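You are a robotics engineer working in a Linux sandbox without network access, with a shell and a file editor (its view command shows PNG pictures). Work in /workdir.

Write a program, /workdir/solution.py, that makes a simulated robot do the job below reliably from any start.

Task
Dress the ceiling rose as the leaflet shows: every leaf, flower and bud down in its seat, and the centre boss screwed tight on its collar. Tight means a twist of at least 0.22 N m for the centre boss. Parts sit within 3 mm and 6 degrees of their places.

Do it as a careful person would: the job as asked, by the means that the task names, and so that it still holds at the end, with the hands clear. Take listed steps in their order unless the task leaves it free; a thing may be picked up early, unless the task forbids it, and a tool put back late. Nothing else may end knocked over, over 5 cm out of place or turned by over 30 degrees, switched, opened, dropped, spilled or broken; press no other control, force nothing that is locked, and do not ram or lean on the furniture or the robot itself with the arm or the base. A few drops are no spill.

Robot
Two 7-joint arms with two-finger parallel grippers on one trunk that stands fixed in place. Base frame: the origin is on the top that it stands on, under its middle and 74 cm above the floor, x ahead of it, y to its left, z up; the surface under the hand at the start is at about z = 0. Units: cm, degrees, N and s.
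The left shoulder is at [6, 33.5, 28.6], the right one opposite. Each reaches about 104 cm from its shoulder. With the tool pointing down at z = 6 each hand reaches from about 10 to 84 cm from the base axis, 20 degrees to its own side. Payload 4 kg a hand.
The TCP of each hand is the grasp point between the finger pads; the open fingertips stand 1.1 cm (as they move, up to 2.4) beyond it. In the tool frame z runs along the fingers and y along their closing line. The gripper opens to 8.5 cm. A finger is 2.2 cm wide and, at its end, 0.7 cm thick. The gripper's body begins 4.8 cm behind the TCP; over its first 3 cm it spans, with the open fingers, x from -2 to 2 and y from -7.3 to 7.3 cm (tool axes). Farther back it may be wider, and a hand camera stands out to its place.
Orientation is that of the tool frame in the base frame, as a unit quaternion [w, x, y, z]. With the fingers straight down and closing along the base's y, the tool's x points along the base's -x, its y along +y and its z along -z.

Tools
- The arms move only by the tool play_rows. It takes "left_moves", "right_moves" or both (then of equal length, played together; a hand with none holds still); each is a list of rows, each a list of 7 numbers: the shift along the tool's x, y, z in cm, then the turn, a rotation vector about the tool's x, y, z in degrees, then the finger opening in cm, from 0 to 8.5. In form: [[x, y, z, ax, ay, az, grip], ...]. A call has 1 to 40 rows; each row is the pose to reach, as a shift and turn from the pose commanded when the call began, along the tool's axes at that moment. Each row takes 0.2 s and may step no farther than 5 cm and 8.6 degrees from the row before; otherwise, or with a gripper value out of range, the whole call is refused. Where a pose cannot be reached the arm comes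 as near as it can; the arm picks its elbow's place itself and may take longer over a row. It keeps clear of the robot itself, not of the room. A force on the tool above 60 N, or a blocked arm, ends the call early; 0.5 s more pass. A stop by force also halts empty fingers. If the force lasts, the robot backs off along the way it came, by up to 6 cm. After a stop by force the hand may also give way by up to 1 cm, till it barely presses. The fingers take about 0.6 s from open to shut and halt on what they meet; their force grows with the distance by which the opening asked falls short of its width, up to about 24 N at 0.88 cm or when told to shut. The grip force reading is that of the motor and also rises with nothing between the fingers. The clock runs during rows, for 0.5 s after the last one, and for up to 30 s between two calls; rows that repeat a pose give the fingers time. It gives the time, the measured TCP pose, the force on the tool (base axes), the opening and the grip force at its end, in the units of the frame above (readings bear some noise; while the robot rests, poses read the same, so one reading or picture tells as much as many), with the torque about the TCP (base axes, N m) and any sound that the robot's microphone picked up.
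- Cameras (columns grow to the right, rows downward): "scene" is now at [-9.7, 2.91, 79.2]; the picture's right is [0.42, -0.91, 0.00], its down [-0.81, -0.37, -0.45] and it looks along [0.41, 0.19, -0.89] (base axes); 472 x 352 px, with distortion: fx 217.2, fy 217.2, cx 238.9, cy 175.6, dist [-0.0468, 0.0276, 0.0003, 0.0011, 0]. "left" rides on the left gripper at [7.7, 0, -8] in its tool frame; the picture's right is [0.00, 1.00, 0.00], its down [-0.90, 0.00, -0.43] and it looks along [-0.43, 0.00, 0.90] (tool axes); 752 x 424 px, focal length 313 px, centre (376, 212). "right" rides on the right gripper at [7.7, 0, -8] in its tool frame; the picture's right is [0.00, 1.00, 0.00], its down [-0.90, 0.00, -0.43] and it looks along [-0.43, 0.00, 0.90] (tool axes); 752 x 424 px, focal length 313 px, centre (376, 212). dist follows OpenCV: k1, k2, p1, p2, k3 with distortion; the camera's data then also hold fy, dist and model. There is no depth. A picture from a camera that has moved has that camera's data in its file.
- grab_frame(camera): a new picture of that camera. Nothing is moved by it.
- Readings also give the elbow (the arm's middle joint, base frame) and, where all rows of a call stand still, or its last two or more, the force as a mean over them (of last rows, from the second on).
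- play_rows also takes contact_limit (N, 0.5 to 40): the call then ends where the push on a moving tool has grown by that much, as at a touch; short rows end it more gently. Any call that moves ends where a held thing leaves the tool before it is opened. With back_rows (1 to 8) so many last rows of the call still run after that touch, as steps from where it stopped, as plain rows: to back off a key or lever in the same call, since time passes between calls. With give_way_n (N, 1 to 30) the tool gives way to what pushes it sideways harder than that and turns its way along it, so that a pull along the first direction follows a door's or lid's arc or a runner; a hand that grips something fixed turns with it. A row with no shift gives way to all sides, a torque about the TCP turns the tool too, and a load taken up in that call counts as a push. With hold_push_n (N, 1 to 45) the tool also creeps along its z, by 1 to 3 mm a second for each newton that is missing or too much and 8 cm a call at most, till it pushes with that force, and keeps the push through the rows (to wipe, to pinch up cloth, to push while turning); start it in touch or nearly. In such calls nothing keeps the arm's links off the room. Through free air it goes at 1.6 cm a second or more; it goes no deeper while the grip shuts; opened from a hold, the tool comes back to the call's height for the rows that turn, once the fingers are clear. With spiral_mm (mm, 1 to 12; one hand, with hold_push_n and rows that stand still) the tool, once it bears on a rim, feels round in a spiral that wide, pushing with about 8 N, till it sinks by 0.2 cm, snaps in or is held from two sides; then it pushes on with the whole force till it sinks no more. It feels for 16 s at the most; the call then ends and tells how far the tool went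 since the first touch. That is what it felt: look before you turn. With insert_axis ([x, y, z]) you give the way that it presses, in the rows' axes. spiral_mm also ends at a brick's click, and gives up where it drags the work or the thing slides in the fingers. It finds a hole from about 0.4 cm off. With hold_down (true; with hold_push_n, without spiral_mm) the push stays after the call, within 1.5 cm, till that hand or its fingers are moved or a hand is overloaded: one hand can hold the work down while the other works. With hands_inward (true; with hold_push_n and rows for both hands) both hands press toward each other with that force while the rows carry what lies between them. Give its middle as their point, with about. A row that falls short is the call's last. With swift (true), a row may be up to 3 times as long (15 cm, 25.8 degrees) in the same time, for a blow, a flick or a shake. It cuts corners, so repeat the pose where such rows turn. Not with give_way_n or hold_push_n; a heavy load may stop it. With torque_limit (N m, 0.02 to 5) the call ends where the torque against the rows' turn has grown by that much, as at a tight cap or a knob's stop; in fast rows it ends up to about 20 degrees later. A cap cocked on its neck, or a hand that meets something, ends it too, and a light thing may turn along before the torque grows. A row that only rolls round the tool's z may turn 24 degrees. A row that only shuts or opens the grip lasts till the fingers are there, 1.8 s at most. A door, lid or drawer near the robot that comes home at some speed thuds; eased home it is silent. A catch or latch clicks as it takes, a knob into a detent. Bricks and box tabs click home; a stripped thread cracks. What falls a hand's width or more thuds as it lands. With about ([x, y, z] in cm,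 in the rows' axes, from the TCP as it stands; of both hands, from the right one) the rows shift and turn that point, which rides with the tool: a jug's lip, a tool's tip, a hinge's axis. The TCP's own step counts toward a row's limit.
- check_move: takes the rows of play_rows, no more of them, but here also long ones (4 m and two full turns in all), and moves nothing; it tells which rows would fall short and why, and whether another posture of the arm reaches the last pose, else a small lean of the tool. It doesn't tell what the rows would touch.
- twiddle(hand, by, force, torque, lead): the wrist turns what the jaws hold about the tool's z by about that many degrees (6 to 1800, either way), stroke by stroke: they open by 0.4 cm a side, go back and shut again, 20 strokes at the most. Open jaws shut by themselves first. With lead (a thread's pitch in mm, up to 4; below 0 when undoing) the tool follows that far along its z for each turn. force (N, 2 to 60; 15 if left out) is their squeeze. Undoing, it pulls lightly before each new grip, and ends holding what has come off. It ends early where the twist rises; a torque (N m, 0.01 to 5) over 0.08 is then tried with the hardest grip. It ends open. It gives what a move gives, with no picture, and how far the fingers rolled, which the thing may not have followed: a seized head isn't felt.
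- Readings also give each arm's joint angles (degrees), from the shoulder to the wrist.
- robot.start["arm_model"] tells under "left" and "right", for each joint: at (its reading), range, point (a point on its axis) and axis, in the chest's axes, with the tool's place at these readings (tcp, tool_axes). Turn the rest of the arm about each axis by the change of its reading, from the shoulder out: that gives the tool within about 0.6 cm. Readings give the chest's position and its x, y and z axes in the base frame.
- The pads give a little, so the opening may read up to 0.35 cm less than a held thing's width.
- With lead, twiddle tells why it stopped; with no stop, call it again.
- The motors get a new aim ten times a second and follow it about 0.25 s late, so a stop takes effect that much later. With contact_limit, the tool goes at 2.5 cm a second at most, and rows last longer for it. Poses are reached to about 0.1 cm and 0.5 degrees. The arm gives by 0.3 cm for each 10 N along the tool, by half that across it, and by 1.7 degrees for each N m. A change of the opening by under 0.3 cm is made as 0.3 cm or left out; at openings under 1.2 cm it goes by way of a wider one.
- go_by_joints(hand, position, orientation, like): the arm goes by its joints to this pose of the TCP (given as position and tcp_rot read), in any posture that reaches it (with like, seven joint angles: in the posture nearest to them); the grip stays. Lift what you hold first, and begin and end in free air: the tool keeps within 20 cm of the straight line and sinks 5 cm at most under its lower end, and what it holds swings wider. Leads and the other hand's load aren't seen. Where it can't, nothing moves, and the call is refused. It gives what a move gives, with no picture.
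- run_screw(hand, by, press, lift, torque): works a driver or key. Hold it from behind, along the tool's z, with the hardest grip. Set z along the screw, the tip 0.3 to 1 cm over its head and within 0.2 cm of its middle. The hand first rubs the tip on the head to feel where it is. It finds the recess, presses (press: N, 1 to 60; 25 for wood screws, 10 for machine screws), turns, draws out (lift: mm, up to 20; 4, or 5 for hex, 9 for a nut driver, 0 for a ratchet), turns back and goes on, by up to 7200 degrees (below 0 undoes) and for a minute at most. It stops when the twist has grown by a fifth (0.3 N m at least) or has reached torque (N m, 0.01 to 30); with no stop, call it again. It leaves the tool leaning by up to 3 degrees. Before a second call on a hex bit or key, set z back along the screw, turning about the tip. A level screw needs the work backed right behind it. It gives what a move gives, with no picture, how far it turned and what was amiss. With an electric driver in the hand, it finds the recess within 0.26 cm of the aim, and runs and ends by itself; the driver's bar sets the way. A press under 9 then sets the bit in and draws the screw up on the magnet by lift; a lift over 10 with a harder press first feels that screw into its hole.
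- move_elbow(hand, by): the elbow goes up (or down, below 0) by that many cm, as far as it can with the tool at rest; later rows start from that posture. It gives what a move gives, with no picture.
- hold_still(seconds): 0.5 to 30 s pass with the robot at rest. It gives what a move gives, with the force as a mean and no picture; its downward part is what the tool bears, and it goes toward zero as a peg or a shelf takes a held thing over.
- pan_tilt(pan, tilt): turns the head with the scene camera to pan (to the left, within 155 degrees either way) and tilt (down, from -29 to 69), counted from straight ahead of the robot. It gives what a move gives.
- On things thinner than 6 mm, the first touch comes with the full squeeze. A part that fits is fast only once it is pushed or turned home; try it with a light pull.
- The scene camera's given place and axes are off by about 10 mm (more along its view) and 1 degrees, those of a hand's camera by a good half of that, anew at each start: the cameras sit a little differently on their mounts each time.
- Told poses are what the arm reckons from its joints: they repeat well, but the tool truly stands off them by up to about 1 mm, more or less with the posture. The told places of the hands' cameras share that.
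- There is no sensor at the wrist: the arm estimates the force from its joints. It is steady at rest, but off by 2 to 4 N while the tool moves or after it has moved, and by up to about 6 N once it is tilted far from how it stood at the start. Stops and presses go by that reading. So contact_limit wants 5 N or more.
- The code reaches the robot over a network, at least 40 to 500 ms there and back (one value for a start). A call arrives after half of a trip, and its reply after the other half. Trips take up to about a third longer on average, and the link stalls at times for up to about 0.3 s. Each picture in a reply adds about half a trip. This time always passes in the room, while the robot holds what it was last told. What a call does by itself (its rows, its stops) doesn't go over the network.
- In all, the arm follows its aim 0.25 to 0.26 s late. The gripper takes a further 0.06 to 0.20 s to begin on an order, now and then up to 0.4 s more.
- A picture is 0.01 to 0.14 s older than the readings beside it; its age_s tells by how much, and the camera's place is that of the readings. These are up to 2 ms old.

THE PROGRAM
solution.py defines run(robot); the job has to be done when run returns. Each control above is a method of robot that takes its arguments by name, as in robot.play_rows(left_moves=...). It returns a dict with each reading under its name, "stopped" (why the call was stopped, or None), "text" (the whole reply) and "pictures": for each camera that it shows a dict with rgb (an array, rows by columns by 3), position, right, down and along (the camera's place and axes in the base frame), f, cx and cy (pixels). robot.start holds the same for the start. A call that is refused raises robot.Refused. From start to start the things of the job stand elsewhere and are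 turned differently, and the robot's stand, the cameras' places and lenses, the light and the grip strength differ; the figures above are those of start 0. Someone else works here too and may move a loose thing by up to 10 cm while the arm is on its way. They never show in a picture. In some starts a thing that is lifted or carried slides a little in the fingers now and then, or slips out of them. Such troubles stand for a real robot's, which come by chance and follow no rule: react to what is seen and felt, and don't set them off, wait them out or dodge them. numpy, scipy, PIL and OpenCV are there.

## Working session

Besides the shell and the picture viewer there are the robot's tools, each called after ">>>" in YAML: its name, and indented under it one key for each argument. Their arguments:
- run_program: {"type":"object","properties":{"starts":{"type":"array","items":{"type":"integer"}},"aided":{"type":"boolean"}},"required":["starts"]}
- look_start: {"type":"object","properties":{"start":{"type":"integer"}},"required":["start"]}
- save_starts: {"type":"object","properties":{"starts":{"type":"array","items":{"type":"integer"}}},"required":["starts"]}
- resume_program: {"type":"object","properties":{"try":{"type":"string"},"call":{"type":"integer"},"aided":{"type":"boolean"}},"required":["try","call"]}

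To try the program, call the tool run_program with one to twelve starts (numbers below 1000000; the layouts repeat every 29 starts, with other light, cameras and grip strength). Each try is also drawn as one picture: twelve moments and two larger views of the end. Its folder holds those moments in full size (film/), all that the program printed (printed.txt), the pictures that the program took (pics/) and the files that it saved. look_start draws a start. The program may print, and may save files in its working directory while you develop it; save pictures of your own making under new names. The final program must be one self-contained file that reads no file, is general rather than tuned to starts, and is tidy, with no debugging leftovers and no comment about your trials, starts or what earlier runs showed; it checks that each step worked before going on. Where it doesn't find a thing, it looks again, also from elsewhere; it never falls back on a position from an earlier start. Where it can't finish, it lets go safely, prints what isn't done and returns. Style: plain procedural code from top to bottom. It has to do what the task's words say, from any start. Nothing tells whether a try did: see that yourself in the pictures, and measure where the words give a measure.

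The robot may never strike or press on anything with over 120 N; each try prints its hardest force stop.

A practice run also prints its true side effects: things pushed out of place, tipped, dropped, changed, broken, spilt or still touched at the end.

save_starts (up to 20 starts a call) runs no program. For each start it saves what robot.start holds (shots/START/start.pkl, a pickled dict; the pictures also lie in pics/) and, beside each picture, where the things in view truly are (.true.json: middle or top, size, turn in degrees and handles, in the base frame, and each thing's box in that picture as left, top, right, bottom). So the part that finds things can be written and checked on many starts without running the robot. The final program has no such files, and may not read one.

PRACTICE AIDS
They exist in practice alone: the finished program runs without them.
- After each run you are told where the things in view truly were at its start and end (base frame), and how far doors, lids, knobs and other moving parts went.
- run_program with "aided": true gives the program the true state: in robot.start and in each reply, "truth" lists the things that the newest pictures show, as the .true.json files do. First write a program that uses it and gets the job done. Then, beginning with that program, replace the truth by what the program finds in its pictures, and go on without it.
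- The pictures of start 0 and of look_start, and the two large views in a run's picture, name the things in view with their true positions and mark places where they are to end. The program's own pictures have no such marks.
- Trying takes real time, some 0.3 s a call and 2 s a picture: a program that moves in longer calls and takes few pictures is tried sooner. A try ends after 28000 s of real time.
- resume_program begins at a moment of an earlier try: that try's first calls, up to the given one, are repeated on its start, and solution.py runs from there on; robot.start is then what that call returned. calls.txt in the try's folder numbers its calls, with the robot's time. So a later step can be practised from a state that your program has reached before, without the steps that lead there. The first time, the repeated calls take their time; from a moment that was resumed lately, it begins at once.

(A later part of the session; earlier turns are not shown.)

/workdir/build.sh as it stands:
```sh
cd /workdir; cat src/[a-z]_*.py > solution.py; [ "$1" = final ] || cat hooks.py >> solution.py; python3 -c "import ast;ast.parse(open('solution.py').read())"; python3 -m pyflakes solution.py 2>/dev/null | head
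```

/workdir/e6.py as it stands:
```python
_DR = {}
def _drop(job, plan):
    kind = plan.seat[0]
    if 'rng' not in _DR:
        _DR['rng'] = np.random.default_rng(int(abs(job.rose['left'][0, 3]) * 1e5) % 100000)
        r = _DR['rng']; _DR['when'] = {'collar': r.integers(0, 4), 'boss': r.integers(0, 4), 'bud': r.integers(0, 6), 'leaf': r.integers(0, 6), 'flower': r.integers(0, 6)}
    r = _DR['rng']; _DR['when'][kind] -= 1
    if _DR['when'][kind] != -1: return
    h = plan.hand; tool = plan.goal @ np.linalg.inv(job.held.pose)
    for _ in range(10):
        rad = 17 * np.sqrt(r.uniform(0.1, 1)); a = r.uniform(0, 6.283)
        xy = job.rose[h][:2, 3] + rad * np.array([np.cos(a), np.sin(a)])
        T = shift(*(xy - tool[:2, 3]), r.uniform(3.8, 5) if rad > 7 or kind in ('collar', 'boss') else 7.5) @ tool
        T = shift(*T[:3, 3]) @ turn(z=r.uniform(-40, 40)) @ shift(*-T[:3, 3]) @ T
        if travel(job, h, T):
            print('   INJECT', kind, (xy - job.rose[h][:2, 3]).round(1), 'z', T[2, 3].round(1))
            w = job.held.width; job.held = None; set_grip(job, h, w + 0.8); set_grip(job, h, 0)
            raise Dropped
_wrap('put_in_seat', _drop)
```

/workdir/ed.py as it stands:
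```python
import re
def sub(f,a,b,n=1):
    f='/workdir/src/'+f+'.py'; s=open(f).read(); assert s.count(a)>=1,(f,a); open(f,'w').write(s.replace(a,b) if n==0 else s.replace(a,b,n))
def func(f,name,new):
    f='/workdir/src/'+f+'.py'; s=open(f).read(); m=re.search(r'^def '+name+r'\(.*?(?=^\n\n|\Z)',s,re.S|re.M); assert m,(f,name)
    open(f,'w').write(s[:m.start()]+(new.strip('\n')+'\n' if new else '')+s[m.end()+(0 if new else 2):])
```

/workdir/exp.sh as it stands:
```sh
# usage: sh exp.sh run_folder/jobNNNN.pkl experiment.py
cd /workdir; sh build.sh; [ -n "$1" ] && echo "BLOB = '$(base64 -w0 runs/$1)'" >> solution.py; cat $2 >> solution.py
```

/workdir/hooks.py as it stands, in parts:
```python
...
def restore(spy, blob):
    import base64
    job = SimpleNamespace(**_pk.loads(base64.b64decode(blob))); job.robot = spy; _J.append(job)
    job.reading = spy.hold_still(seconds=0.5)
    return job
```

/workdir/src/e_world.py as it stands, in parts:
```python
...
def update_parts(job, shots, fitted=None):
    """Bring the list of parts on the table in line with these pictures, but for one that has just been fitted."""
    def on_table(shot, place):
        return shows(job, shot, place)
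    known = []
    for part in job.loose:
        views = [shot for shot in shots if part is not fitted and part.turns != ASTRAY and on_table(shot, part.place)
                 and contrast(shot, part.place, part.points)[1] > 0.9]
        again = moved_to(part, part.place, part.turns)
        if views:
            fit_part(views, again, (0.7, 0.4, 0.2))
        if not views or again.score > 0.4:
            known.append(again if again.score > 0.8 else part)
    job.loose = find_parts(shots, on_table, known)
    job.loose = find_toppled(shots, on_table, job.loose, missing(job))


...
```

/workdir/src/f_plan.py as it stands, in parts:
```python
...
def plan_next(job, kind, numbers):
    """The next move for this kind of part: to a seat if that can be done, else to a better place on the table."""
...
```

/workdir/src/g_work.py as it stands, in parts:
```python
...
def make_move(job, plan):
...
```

>>> run_program:
  starts: [1,3,4,5,7,9,11,14]
  aided: true

```text
start 1: the program ran to its end; ended at 1832 s after 975 calls; force stops 0; side effects: none; picture: runs/026_start1/film.png
truly, at the start (base frame, cm): plaster leaf middle [5.4, 20.3, 1.0], turned 37.0 degrees; plaster flower middle [35.6, -15.3, 1.0], turned -120.0 degrees; plaster bud middle [50.0, -24.7, 1.3], turned -149.0 degrees; plaster leaf middle [49.5, 43.8, 1.0], turned 0.0 degrees; plaster flower middle [13.0, -4.6, 1.0], turned 65.0 degrees; plaster bud middle [40.7, -11.5, 1.3], turned -80.0 degrees; plaster leaf middle [24.3, 36.8, 1.0], turned 102.0 degrees; plaster flower middle [38.0, -33.4, 1.0], turned 101.0 degrees; plaster bud middle [43.3, -19.4, 1.3], turned -93.0 degrees; plaster leaf middle [35.9, 32.7, 1.0], turned 122.0 degrees; plaster flower middle [46.6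, -9.4, 1.0], turned -10.0 degrees; plaster bud middle [18.8, -8.4, 1.3], turned 98.0 degrees; plaster flower middle [21.4, -18.9, 1.0], turned -1.0 degrees; plaster bud middle [32.1, -24.6, 1.3], turned 58.0 degrees; plaster flower middle [15.4, -27.9, 1.0], turned 100.0 degrees; plaster bud middle [29.8, -38.8, 1.3], turned -47.0 degrees
truly, at the end (base frame, cm): plaster leaf middle [5.4, 20.3, 1.0], turned 37.0 degrees; plaster flower middle [35.6, -15.3, 1.0], turned -120.0 degrees; plaster bud middle [50.0, -24.7, 1.3], turned -149.0 degrees; plaster leaf middle [49.5, 43.8, 1.0], turned 0.0 degrees; plaster flower middle [13.0, -4.6, 1.0], turned 65.0 degrees; plaster bud middle [40.7, -11.5, 1.3], turned -80.0 degrees; plaster leaf middle [24.3, 36.8, 1.0], turned 102.0 degrees; plaster flower middle [38.0, -33.4, 1.0], turned 101.0 degrees; plaster bud middle [43.3, -19.4, 1.3], turned -93.0 degrees; plaster leaf middle [35.9, 32.7, 1.0], turned 122.0 degrees; plaster flower middle [46.6, -9.4, 1.0], turned -10.0 degrees; plaster bud middle [18.8, -8.4, 1.3], turned 98.0 degrees; plaster leaf middle [26.5, 59.8, 1.0], turned -52.0 degrees; plaster flower middle [21.4, -18.9, 1.0], turned -1.0 degrees; plaster bud middle [32.1, -24.6, 1.3], turned 58.0 degrees; plaster flower middle [15.4, -27.9, 1.0], turned 100.0 degrees
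Not finished: a collar could not be brought to its seat. Still empty: collar 1, boss 1, bud 1, bud 2, bud 3, bud 4, bud 5, bud 6, leaf 1, leaf 2, leaf 3, leaf 4, leaf 5, leaf 6, flower 1, flower 2, flower 3, flower 4, flower 5, flower 6
END 975 136 1831.7 seated 0 cpu 75

start 3: the program ran to its end; ended at 2166 s after 1040 calls; force stops 0; side effects: none; picture: runs/026_start3/film.png
truly, at the start (base frame, cm): plaster leaf middle [18.4, 37.1, 1.0], turned -71.0 degrees; plaster flower middle [14.8, -5.3, 1.0], turned 93.0 degrees; plaster bud middle [15.3, -21.1, 1.3], turned 118.0 degrees; plaster leaf middle [27.3, 39.8, 1.0], turned -159.0 degrees; plaster flower middle [39.7, -21.0, 1.0], turned 68.0 degrees; plaster bud middle [4.7, -18.6, 1.3], turned -92.0 degrees; plaster flower middle [13.7, 1.2, 1.0], turned 144.0 degrees; plaster bud middle [44.2, -31.9, 1.3], turned 118.0 degrees; plaster leaf middle [42.9, 45.4, 1.0], turned -5.0 degrees; plaster flower middle [21.3, -22.1, 1.0], turned 149.0 degrees; plaster bud middle [49.3, -17.0, 1.3], turned 101.0 degrees; plaster leaf middle [30.2, 55.4, 1.0], turned -42.0 degrees; plaster flower middle [28.1, -8.1, 1.0], turned -38.0 degrees; plaster bud middle [46.7, -21.2, 1.3], turned 19.0 degrees; plaster leaf middle [54.9, 43.7, 1.0], turned -68.0 degrees; plaster flower middle [54.7, -21.7, 1.0], turned 119.0 degrees
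truly, at the end (base frame, cm): plaster leaf middle [18.4, 37.1, 1.0], turned -71.0 degrees; plaster flower middle [14.8, -5.3, 1.0], turned 93.0 degrees; plaster bud middle [15.3, -21.1, 1.3], turned 118.0 degrees; plaster leaf middle [27.3, 39.8, 1.0], turned -159.0 degrees; plaster flower middle [39.7, -21.0, 1.0], turned 68.0 degrees; plaster bud middle [4.7, -18.6, 1.3], turned -92.0 degrees; plaster flower middle [13.7, 1.2, 1.0], turned 144.0 degrees; plaster bud middle [44.2, -31.9, 1.3], turned 118.0 degrees; plaster leaf middle [42.9, 45.4, 1.0], turned -5.0 degrees; plaster flower middle [21.3, -22.1, 1.0], turned 149.0 degrees; plaster bud middle [49.3, -17.0, 1.3], turned 101.0 degrees; plaster leaf middle [30.2, 55.4, 1.0], turned -42.0 degrees; plaster flower middle [28.1, -8.1, 1.0], turned -38.0 degrees; plaster bud middle [46.7, -21.2, 1.3], turned 19.0 degrees; plaster leaf middle [54.9, 43.7, 1.0], turned -68.0 degrees; plaster flower middle [54.7, -21.7, 1.0], turned 119.0 degrees
Not finished: a collar could not be brought to its seat. Still empty: collar 1, boss 1, bud 1, bud 2, bud 3, bud 4, bud 5, bud 6, leaf 1, leaf 2, leaf 3, leaf 4, leaf 5, leaf 6, flower 1, flower 2, flower 3, flower 4, flower 5, flower 6
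END 1040 149 2165.3 seated 0 cpu 95

start 4: the program ran to its end; ended at 1841 s after 980 calls; force stops 0; side effects: none; picture: runs/026_start4/film.png
truly, at the start (base frame, cm): plaster leaf middle [43.7, 31.3, 1.0], turned -76.0 degrees; plaster flower middle [43.3, -46.3, 1.0], turned 104.0 degrees; plaster bud middle [33.7, -31.1, 1.3], turned -137.0 degrees; plaster leaf middle [45.9, 45.6, 1.0], turned -97.0 degrees; plaster flower middle [33.9, -24.3, 1.0], turned -164.0 degrees; plaster leaf middle [18.4, 40.9, 1.0], turned 81.0 degrees; plaster flower middle [26.1, -25.4, 1.0], turned 152.0 degrees; plaster bud middle [13.3, -28.4, 1.3], turned -104.0 degrees; plaster leaf middle [32.8, 20.4, 1.0], turned 56.0 degrees; plaster flower middle [13.0, 4.7, 1.0], turned 76.0 degrees; plaster bud middle [39.4, -17.1, 1.3], turned -117.0 degrees; plaster leaf middle [14.3, 20.1, 1.0], turned -169.0 degrees; plaster flower middle [12.3, -2.6, 1.0], turned 117.0 degrees; plaster leaf middle [58.4, 23.7, 1.0], turned 72.0 degrees; plaster flower middle [47.9, -33.0, 1.0], turned 127.0 degrees; plaster bud middle [30.4, -39.6, 1.3], turned 11.0 degrees
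truly, at the end (base frame, cm): plaster leaf middle [43.7, 31.3, 1.0], turned -76.0 degrees; plaster flower middle [43.3, -46.3, 1.0], turned 104.0 degrees; plaster bud middle [33.7, -31.1, 1.3], turned -137.0 degrees; plaster leaf middle [45.9, 45.6, 1.0], turned -97.0 degrees; plaster flower middle [33.9, -24.3, 1.0], turned -164.0 degrees; plaster bud middle [12.5, -40.7, 1.3], turned -74.0 degrees; plaster leaf middle [18.4, 40.9, 1.0], turned 81.0 degrees; plaster flower middle [26.1, -25.4, 1.0], turned 152.0 degrees; plaster bud middle [13.3, -28.4, 1.3], turned -104.0 degrees; plaster leaf middle [32.8, 20.4, 1.0], turned 56.0 degrees; plaster flower middle [13.0, 4.7, 1.0], turned 76.0 degrees; plaster bud middle [39.4, -17.1, 1.3], turned -117.0 degrees; plaster leaf middle [14.3, 20.1, 1.0], turned -169.0 degrees; plaster flower middle [12.3, -2.6, 1.0], turned 117.0 degrees; plaster bud middle [19.3, -22.3, 1.3], turned -141.0 degrees; plaster leaf middle [58.4, 23.7, 1.0], turned 72.0 degrees
Not finished: a collar could not be brought to its seat. Still empty: collar 1, boss 1, bud 1, bud 2, bud 3, bud 4, bud 5, bud 6, leaf 1, leaf 2, leaf 3, leaf 4, leaf 5, leaf 6, flower 1, flower 2, flower 3, flower 4, flower 5, flower 6
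END 980 136 1840.7 seated 0 cpu 76

start 5: the program ran to its end; ended at 1029 s after 677 calls; force stops 0; side effects: none; picture: runs/026_start5/film.png
truly, at the start (base frame, cm): plaster leaf middle [41.0, 52.1, 1.0], turned 175.0 degrees; plaster flower middle [9.8, 22.6, 1.0], turned 9.0 degrees; plaster bud middle [21.7, -12.6, 1.3], turned -49.0 degrees; plaster leaf middle [36.3, 42.3, 1.0], turned 150.0 degrees; plaster flower middle [14.3, 10.6, 1.0], turned 144.0 degrees; plaster bud middle [42.8, -2.6, 1.3], turned -97.0 degrees; plaster leaf middle [44.7, 43.1, 1.0], turned -91.0 degrees; plaster flower middle [50.9, -12.9, 1.0], turned -3.0 degrees; plaster bud middle [23.3, -0.3, 1.3], turned 37.0 degrees; plaster flower middle [37.5, -8.5, 1.0], turned 20.0 degrees; plaster bud middle [34.2, 1.3, 1.3], turned -55.0 degrees; plaster leaf middle [26.1, 46.9, 1.0], turned -94.0 degrees; plaster flower middle [13.1, -17.5, 1.0], turned -104.0 degrees; plaster bud middle [7.3, 6.5, 1.3], turned -17.0 degrees; plaster leaf middle [44.5, 59.8, 1.0], turned -39.0 degrees; plaster flower middle [52.6, -1.3, 1.0], turned 150.0 degrees
truly, at the end (base frame, cm): plaster leaf middle [41.0, 52.1, 1.0], turned 175.0 degrees; plaster flower middle [9.8, 22.6, 1.0], turned 9.0 degrees; plaster bud middle [21.7, -12.6, 1.3], turned -49.0 degrees; plaster leaf middle [36.3, 42.3, 1.0], turned 150.0 degrees; plaster flower middle [14.3, 10.6, 1.0], turned 144.0 degrees; plaster leaf middle [44.7, 43.1, 1.0], turned -91.0 degrees; plaster flower middle [50.9, -12.9, 1.0], turned -3.0 degrees; plaster bud middle [23.3, -0.3, 1.3], turned 37.0 degrees; plaster flower middle [37.5, -8.5, 1.0], turned 20.0 degrees; plaster bud middle [34.2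, 1.3, 1.3], turned -55.0 degrees; plaster leaf middle [26.1, 46.9, 1.0], turned -94.0 degrees; plaster flower middle [13.1, -17.5, 1.0], turned -104.0 degrees; plaster bud middle [7.3, 6.5, 1.3], turned -17.0 degrees; plaster leaf middle [44.5, 59.8, 1.0], turned -39.0 degrees; plaster flower middle [52.6, -1.3, 1.0], turned 150.0 degrees; plaster bud middle [37.4, -22.9, 1.3], turned -51.0 degrees
Not finished: a collar could not be brought to its seat. Still empty: collar 1, boss 1, bud 1, bud 2, bud 3, bud 4, bud 5, bud 6, leaf 1, leaf 2, leaf 3, leaf 4, leaf 5, leaf 6, flower 1, flower 2, flower 3, flower 4, flower 5, flower 6
END 677 112 1028.6 seated 0 cpu 42

start 7: the program ran to its end; ended at 1668 s after 1085 calls; force stops 0; side effects: none; picture: runs/026_start7/film.png
truly, at the start (base frame, cm): plaster leaf middle [5.2, 15.0, 1.0], turned -130.0 degrees; plaster flower middle [31.2, -33.2, 1.0], turned 25.0 degrees; plaster bud middle [24.1, -38.0, 1.3], turned -42.0 degrees; plaster leaf middle [23.9, 12.0, 1.0], turned -131.0 degrees; plaster flower middle [39.0, -39.5, 1.0], turned -165.0 degrees; plaster bud middle [53.5, -23.4, 1.3], turned -166.0 degrees; plaster leaf middle [26.2, 34.9, 1.0], turned -38.0 degrees; plaster flower middle [40.5, -52.9, 1.0], turned -141.0 degrees; plaster bud middle [36.0, -45.6, 1.3], turned 4.0 degrees; plaster leaf middle [38.4, 35.5, 1.0], turned -166.0 degrees; plaster flower middle [17.6, -30.3, 1.0], turned -4.0 degrees; plaster bud middle [51.0, -41.7, 1.3], turned 116.0 degrees; plaster leaf middle [49.8, 16.1, 1.0], turned -60.0 degrees; plaster bud middle [37.7, -29.6, 1.3], turned 116.0 degrees; plaster leaf middle [40.1, 14.0, 1.0], turned 95.0 degrees; plaster flower middle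 [51.5, -33.8, 1.0], turned -88.0 degrees
truly, at the end (base frame, cm): plaster leaf middle [5.2, 15.0, 1.0], turned -130.0 degrees; plaster flower middle [31.2, -33.2, 1.0], turned 25.0 degrees; plaster bud middle [24.1, -38.0, 1.3], turned -42.0 degrees; plaster leaf middle [23.9, 12.0, 1.0], turned -131.0 degrees; plaster flower middle [39.0, -39.5, 1.0], turned -165.0 degrees; plaster bud middle [53.5, -23.4, 1.3], turned -166.0 degrees; plaster leaf middle [26.2, 34.9, 1.0], turned -38.0 degrees; plaster flower middle [40.5, -52.9, 1.0], turned -141.0 degrees; plaster bud middle [36.0, -45.6, 1.3], turned 4.0 degrees; plaster leaf middle [38.4, 35.5, 1.0], turned -166.0 degrees; plaster flower middle [17.6, -30.3, 1.0], turned -4.0 degrees; plaster bud middle [51.0, -41.7, 1.3], turned 116.0 degrees; plaster leaf middle [49.8, 16.1, 1.0], turned -60.0 degrees; plaster flower middle [14.2, -38.3, 1.0], turned -138.0 degrees; plaster bud middle [37.7, -29.6, 1.3], turned 116.0 degrees; plaster leaf middle [40.1, 14.0, 1.0], turned 95.0 degrees
Not finished: a collar could not be brought to its seat. Still empty: collar 1, boss 1, bud 1, bud 2, bud 3, bud 4, bud 5, bud 6, leaf 1, leaf 2, leaf 3, leaf 4, leaf 5, leaf 6, flower 1, flower 2, flower 3, flower 4, flower 5, flower 6
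END 1085 135 1668.2 seated 0 cpu 83

start 9: the program ran to its end; ended at 1655 s after 957 calls; force stops 0; side effects: none; picture: runs/026_start9/film.png
truly, at the start (base frame, cm): plaster leaf middle [6.5, 12.7, 1.0], turned -68.0 degrees; plaster flower middle [46.8, -28.3, 1.0], turned -42.0 degrees; plaster bud middle [56.7, -41.1, 1.3], turned -167.0 degrees; plaster leaf middle [24.9, 22.9, 1.0], turned 110.0 degrees; plaster flower middle [35.2, -26.7, 1.0], turned 167.0 degrees; plaster bud middle [37.3, -44.9, 1.3], turned 3.0 degrees; plaster leaf middle [23.6, 39.7, 1.0], turned -157.0 degrees; plaster flower middle [17.1, -23.8, 1.0], turned -145.0 degrees; plaster bud middle [32.2, -43.3, 1.3], turned -87.0 degrees; plaster leaf middle [34.4, 21.3, 1.0], turned -10.0 degrees; plaster flower middle [42.2, -35.3, 1.0], turned 18.0 degrees; plaster bud middle [44.1, 19.5, 1.3], turned 85.0 degrees; plaster leaf middle [44.8, 41.1, 1.0], turned 59.0 degrees; plaster flower middle [22.0, -30.5, 1.0], turned -142.0 degrees; plaster bud middle [53.6, 5.0, 1.3], turned -150.0 degrees; plaster leaf middle [30.7, 32.2, 1.0], turned 176.0 degrees
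truly, at the end (base frame, cm): plaster leaf middle [6.5, 12.7, 1.0], turned -68.0 degrees; plaster flower middle [46.8, -28.3, 1.0], turned -42.0 degrees; plaster bud middle [56.7, -41.1, 1.3], turned -167.0 degrees; plaster leaf middle [24.9, 22.9, 1.0], turned 110.0 degrees; plaster flower middle [35.2, -26.7, 1.0], turned 167.0 degrees; plaster bud middle [37.3, -44.9, 1.3], turned 3.0 degrees; plaster leaf middle [23.6, 39.7, 1.0], turned -157.0 degrees; plaster flower middle [17.1, -23.8, 1.0], turned -145.0 degrees; plaster bud middle [32.2, -43.3, 1.3], turned -87.0 degrees; plaster leaf middle [34.4, 21.3, 1.0], turned -10.0 degrees; plaster flower middle [42.2, -35.3, 1.0], turned 18.0 degrees; plaster leaf middle [44.8, 41.1, 1.0], turned 59.0 degrees; plaster flower middle [22.0, -30.5, 1.0], turned -142.0 degrees; plaster leaf middle [30.7, 32.2, 1.0], turned 176.0 degrees; plaster flower middle [32.1, -19.7, 1.0], turned 103.0 degrees; plaster bud middle [6.1, -9.9, 1.3], turned 126.0 degrees
Not finished: a collar could not be brought to its seat. Still empty: collar 1, boss 1, bud 1, bud 2, bud 3, bud 4, bud 5, bud 6, leaf 1, leaf 2, leaf 3, leaf 4, leaf 5, leaf 6, flower 1, flower 2, flower 3, flower 4, flower 5, flower 6
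END 957 135 1654.8 seated 0 cpu 88

start 11: the program ran to its end; ended at 1732 s after 962 calls; force stops 0; side effects: none; picture: runs/026_start11/film.png
truly, at the start (base frame, cm): plaster leaf middle [10.2, 5.5, 1.0], turned -179.0 degrees; plaster flower middle [34.0, -24.7, 1.0], turned -86.0 degrees; plaster bud middle [22.7, -42.2, 1.3], turned -118.0 degrees; plaster leaf middle [29.1, 34.9, 1.0], turned -6.0 degrees; plaster flower middle [33.1, -34.8, 1.0], turned -62.0 degrees; plaster bud middle [24.9, -37.9, 1.3], turned -61.0 degrees; plaster flower middle [40.9, -20.7, 1.0], turned -159.0 degrees; plaster bud middle [45.1, -28.9, 1.3], turned -14.0 degrees; plaster leaf middle [35.4, 24.1, 1.0], turned -59.0 degrees; plaster flower middle [13.1, -25.6, 1.0], turned -146.0 degrees; plaster bud middle [44.9, -34.7, 1.3], turned -173.0 degrees; plaster leaf middle [50.1, 39.6, 1.0], turned -120.0 degrees; plaster flower middle [30.7, -18.3, 1.0], turned 156.0 degrees; plaster bud middle [49.3, -21.7, 1.3], turned -106.0 degrees; plaster leaf middle [14.3, 21.7, 1.0], turned 23.0 degrees; plaster flower middle [10.5, -13.0, 1.0], turned -39.0 degrees
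truly, at the end (base frame, cm): plaster leaf middle [10.2, 5.5, 1.0], turned -179.0 degrees; plaster flower middle [34.0, -24.7, 1.0], turned -86.0 degrees; plaster bud middle [22.7, -42.2, 1.3], turned -118.0 degrees; plaster leaf middle [29.1, 34.9, 1.0], turned -6.0 degrees; plaster flower middle [33.1, -34.8, 1.0], turned -62.0 degrees; plaster bud middle [24.9, -37.9, 1.3], turned -61.0 degrees; plaster leaf middle [13.0, 44.0, 1.0], turned -64.0 degrees; plaster flower middle [40.9, -20.7, 1.0], turned -159.0 degrees; plaster bud middle [45.1, -28.9, 1.3], turned -14.0 degrees; plaster leaf middle [35.4, 24.1, 1.0], turned -59.0 degrees; plaster flower middle [13.1, -25.6, 1.0], turned -146.0 degrees; plaster bud middle [44.9, -34.7, 1.3], turned -173.0 degrees; plaster leaf middle [50.1, 39.6, 1.0], turned -120.0 degrees; plaster flower middle [30.7, -18.3, 1.0], turned 156.0 degrees; plaster bud middle [49.3, -21.7, 1.3], turned -106.0 degrees; plaster leaf middle [14.3, 21.7, 1.0], turned 23.0 degrees
Not finished: a collar could not be brought to its seat. Still empty: collar 1, boss 1, bud 1, bud 2, bud 3, bud 4, bud 5, bud 6, leaf 1, leaf 2, leaf 3, leaf 4, leaf 5, leaf 6, flower 1, flower 2, flower 3, flower 4, flower 5, flower 6
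END 962 135 1731.5 seated 0 cpu 77

start 14: the program ran to its end; ended at 1970 s after 905 calls; force stops 0; side effects: none; picture: runs/026_start14/film.png
truly, at the start (base frame, cm): plaster leaf middle [14.5, 29.7, 1.0], turned -86.0 degrees; plaster flower middle [33.0, -29.3, 1.0], turned 118.0 degrees; plaster bud middle [47.0, -32.9, 1.3], turned -64.0 degrees; plaster leaf middle [31.8, 35.9, 1.0], turned 17.0 degrees; plaster flower middle [18.8, -21.9, 1.0], turned 170.0 degrees; plaster bud middle [33.7, -44.4, 1.3], turned 114.0 degrees; plaster leaf middle [10.9, 10.2, 1.0], turned -177.0 degrees; plaster flower middle [33.7, -22.0, 1.0], turned 61.0 degrees; plaster bud middle [30.5, -39.9, 1.3], turned 169.0 degrees; plaster leaf middle [42.6, 28.1, 1.0], turned -102.0 degrees; plaster flower middle [58.1, -32.9, 1.0], turned -121.0 degrees; plaster bud middle [22.5, -45.2, 1.3], turned -127.0 degrees; plaster leaf middle [24.8, 22.9, 1.0], turned -141.0 degrees; plaster flower middle [14.3, -6.6, 1.0], turned -14.0 degrees; plaster bud middle [39.8, -34.3, 1.3], turned 171.0 degrees; plaster leaf middle [18.6, 40.6, 1.0], turned 171.0 degrees
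truly, at the end (base frame, cm): plaster leaf middle [14.5, 29.7, 1.0], turned -86.0 degrees; plaster flower middle [33.0, -29.3, 1.0], turned 118.0 degrees; plaster bud middle [47.0, -32.9, 1.3], turned -64.0 degrees; plaster leaf middle [31.8, 35.9, 1.0], turned 17.0 degrees; plaster flower middle [18.8, -21.9, 1.0], turned 170.0 degrees; plaster bud middle [33.7, -44.4, 1.3], turned 114.0 degrees; plaster leaf middle [10.9, 10.2, 1.0], turned -177.0 degrees; plaster flower middle [33.7, -22.0, 1.0], turned 61.0 degrees; plaster bud middle [30.5, -39.9, 1.3], turned 169.0 degrees; plaster leaf middle [42.6, 28.1, 1.0], turned -102.0 degrees; plaster flower middle [58.1, -32.9, 1.0], turned -121.0 degrees; plaster bud middle [22.5, -45.2, 1.3], turned -127.0 degrees; plaster leaf middle [24.8, 22.9, 1.0], turned -141.0 degrees; plaster flower middle [14.3, -6.6, 1.0], turned -14.0 degrees; plaster bud middle [39.8, -34.3, 1.3], turned 171.0 degrees; plaster leaf middle [18.6, 40.6, 1.0], turned 171.0 degrees
Not finished: a collar could not be brought to its seat. Still empty: collar 1, boss 1, bud 1, bud 2, bud 3, bud 4, bud 5, bud 6, leaf 1, leaf 2, leaf 3, leaf 4, leaf 5, leaf 6, flower 1, flower 2, flower 3, flower 4, flower 5, flower 6
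END 905 134 1969.7 seated 0 cpu 77
```

```bash
cd /workdir; head -14 runs/026_start1/log.txt | cut -c1-170;  head -12 runs/026_start5/log.txt | cut -c1-170
```

```text
ROUND 187 collar1 boss1 bud6 leaf6 flower6
MOVE c187 p32 t304 collar left [46.8 34.7] pitch0 w5.60 -> 0 s2.5
   PICK FAILED 199 6.92
MOVE c199 p33 t327 collar left [46.8 34.7] pitch0 w5.60 -> 0 s3.1
   PICK FAILED 205 6.92
MOVE c205 p34 t342 collar left [46.8 34.7] pitch0 w5.60 -> 0 s3.1
   PICK FAILED 209 6.92
MOVE c209 p35 t352 collar left [46.8 34.7] pitch0 w5.60 -> 0 s3.1
   PICK FAILED 215 6.92
MOVE c215 p36 t366 collar left [46.8 34.7] pitch0 w5.60 -> 0 s2.9
   PICK FAILED 226 6.92
MOVE c226 p37 t392 collar left [46.7 34.7] pitch0 w5.60 -> 0 s2.9
   PICK FAILED 230 6.92
MOVE c230 p38 t400 collar left [46.8 34.7] pitch0 w5.60 -> 0 s2.9
ROUND 181 collar1 boss1 bud6 leaf6 flower6
MOVE c181 p32 t295 collar left [14.5 39.7] pitch38 w5.60 -> [34. 60.] s2.1
   PICK FAILED 193 6.92
MOVE c193 p33 t318 collar left [14.7 39.7] pitch30 w5.60 -> [34. 60.] s1.7
   PICK FAILED 198 6.92
MOVE c198 p34 t324 collar left [14.6 39.7] pitch30 w5.60 -> [34. 60.] s1.2
   PICK FAILED 202 6.92
MOVE c202 p35 t328 collar left [14.6 39.8] pitch45 w5.60 -> [34. 60.] s1.5
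   PICK FAILED 206 6.92
MOVE c206 p36 t333 collar left [14.5 39.8] pitch45 w5.60 -> [34. 60.] s1.1
   PICK FAILED 211 6.92
   AT ROSE 295 51 seated 0 missing []
```

```bash
cd /workdir; python3 - <<'EOF'
from ed import *
sub('e_world','known.append(again if again.score > 0.8 else part)','known.append(again if views and again.score > 0.8 else part)')
EOF
cat e6.py > e7.py; cat >> e7.py <<'EOF'
def experiment(spy):
    job = restore(spy, BLOB); _DR['rng'] = np.random.default_rng(3); _DR['when'] = {'collar': 0, 'boss': 9, 'bud': 9, 'leaf': 9, 'flower': 9}
    for _ in range(4):
        if job.seated: break
        make_move(job, plan_next(job, 'collar', [0]))
EOF
sh exp.sh 026_start1/job0187.pkl e7.py; sed -n '185,187p' runs/026_start1/calls.txt
```

```text
185 302.5 s go_by_joints
186 303.9 s go_by_joints
187 304.1 s grab_frame
```

>>> resume_program:
  try: "026_start1"
  call: 186
  aided: true

```text
start 1: the program ran to its end; ended at 480 s after 107 calls; force stops 0; side effects: none; picture: runs/027_start1/film.png
truly, at the start (base frame, cm): plaster leaf middle [5.4, 20.3, 1.0], turned 37.0 degrees; plaster flower middle [35.6, -15.3, 1.0], turned -120.0 degrees; plaster bud middle [50.0, -24.7, 1.3], turned -149.0 degrees; plaster leaf middle [49.5, 43.8, 1.0], turned 0.0 degrees; plaster flower middle [13.0, -4.6, 1.0], turned 65.0 degrees; plaster bud middle [40.7, -11.5, 1.3], turned -80.0 degrees; plaster leaf middle [24.3, 36.8, 1.0], turned 102.0 degrees; plaster flower middle [38.0, -33.4, 1.0], turned 101.0 degrees; plaster bud middle [43.3, -19.4, 1.3], turned -93.0 degrees; plaster leaf middle [35.9, 32.7, 1.0], turned 122.0 degrees; plaster flower middle [46.6, -9.4, 1.0], turned -10.0 degrees; plaster bud middle [18.8, -8.4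, 1.3], turned 98.0 degrees; plaster flower middle [21.4, -18.9, 1.0], turned -1.0 degrees; plaster bud middle [32.1, -24.6, 1.3], turned 58.0 degrees; plaster flower middle [15.4, -27.9, 1.0], turned 100.0 degrees; plaster bud middle [29.8, -38.8, 1.3], turned -47.0 degrees
truly, at the end (base frame, cm): plaster leaf middle [5.4, 20.3, 1.0], turned 37.0 degrees; plaster flower middle [35.6, -15.3, 1.0], turned -120.0 degrees; plaster bud middle [50.0, -24.7, 1.3], turned -149.0 degrees; plaster leaf middle [49.5, 43.8, 1.0], turned 0.0 degrees; plaster flower middle [13.0, -4.6, 1.0], turned 65.0 degrees; plaster bud middle [40.7, -11.5, 1.3], turned -80.0 degrees; plaster leaf middle [24.3, 36.8, 1.0], turned 102.0 degrees; plaster flower middle [38.0, -33.4, 1.0], turned 101.0 degrees; plaster bud middle [43.3, -19.4, 1.3], turned -93.0 degrees; plaster leaf middle [35.9, 32.7, 1.0], turned 122.0 degrees; plaster flower middle [46.6, -9.4, 1.0], turned -10.0 degrees; plaster bud middle [18.8, -8.4, 1.3], turned 98.0 degrees; plaster flower middle [21.4, -18.9, 1.0], turned -1.0 degrees; plaster bud middle [32.1, -24.6, 1.3], turned 58.0 degrees; plaster flower middle [15.4, -27.9, 1.0], turned 100.0 degrees; plaster bud middle [29.8, -38.8, 1.3], turned -47.0 degrees
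END 107 15 479.6 seated 1 cpu 6
```

```bash
cd /workdir; cut -c1-170 runs/027*/log.txt
```

```text
MOVE c1 p0 t305 collar left [46.8 34.7] pitch0 w5.60 -> 0 s2.5
   INJECT collar [0.6 7.1] z 9.6
   SEARCH 25 2 [34.6 17.   9.6]
   stray p9 collar [35.  17.4  3.1] top4.6 0.82 
   loose 20 seated 0
MOVE c53 p9 t386 collar-1>-1 left [35.  17.4] pitch53 w5.60 -> [46. 34.] s3.3
   sink 0.16 w5.6
   SEARCH 70 9 [46.  33.9  0. ]
   loose 20 seated 0
MOVE c79 p11 t431 collar left [45.9 33.8] pitch0 w5.60 -> 0 s3.2
   sink 0.02 w5.6
   felt True 0.02
   sits True 0.03 0.97 0.055 
END 107 15 479.6 seated 1 cpu 6
```

```bash
cd /workdir; sh exp.sh "" e6.py
```

```text
(no output)
```

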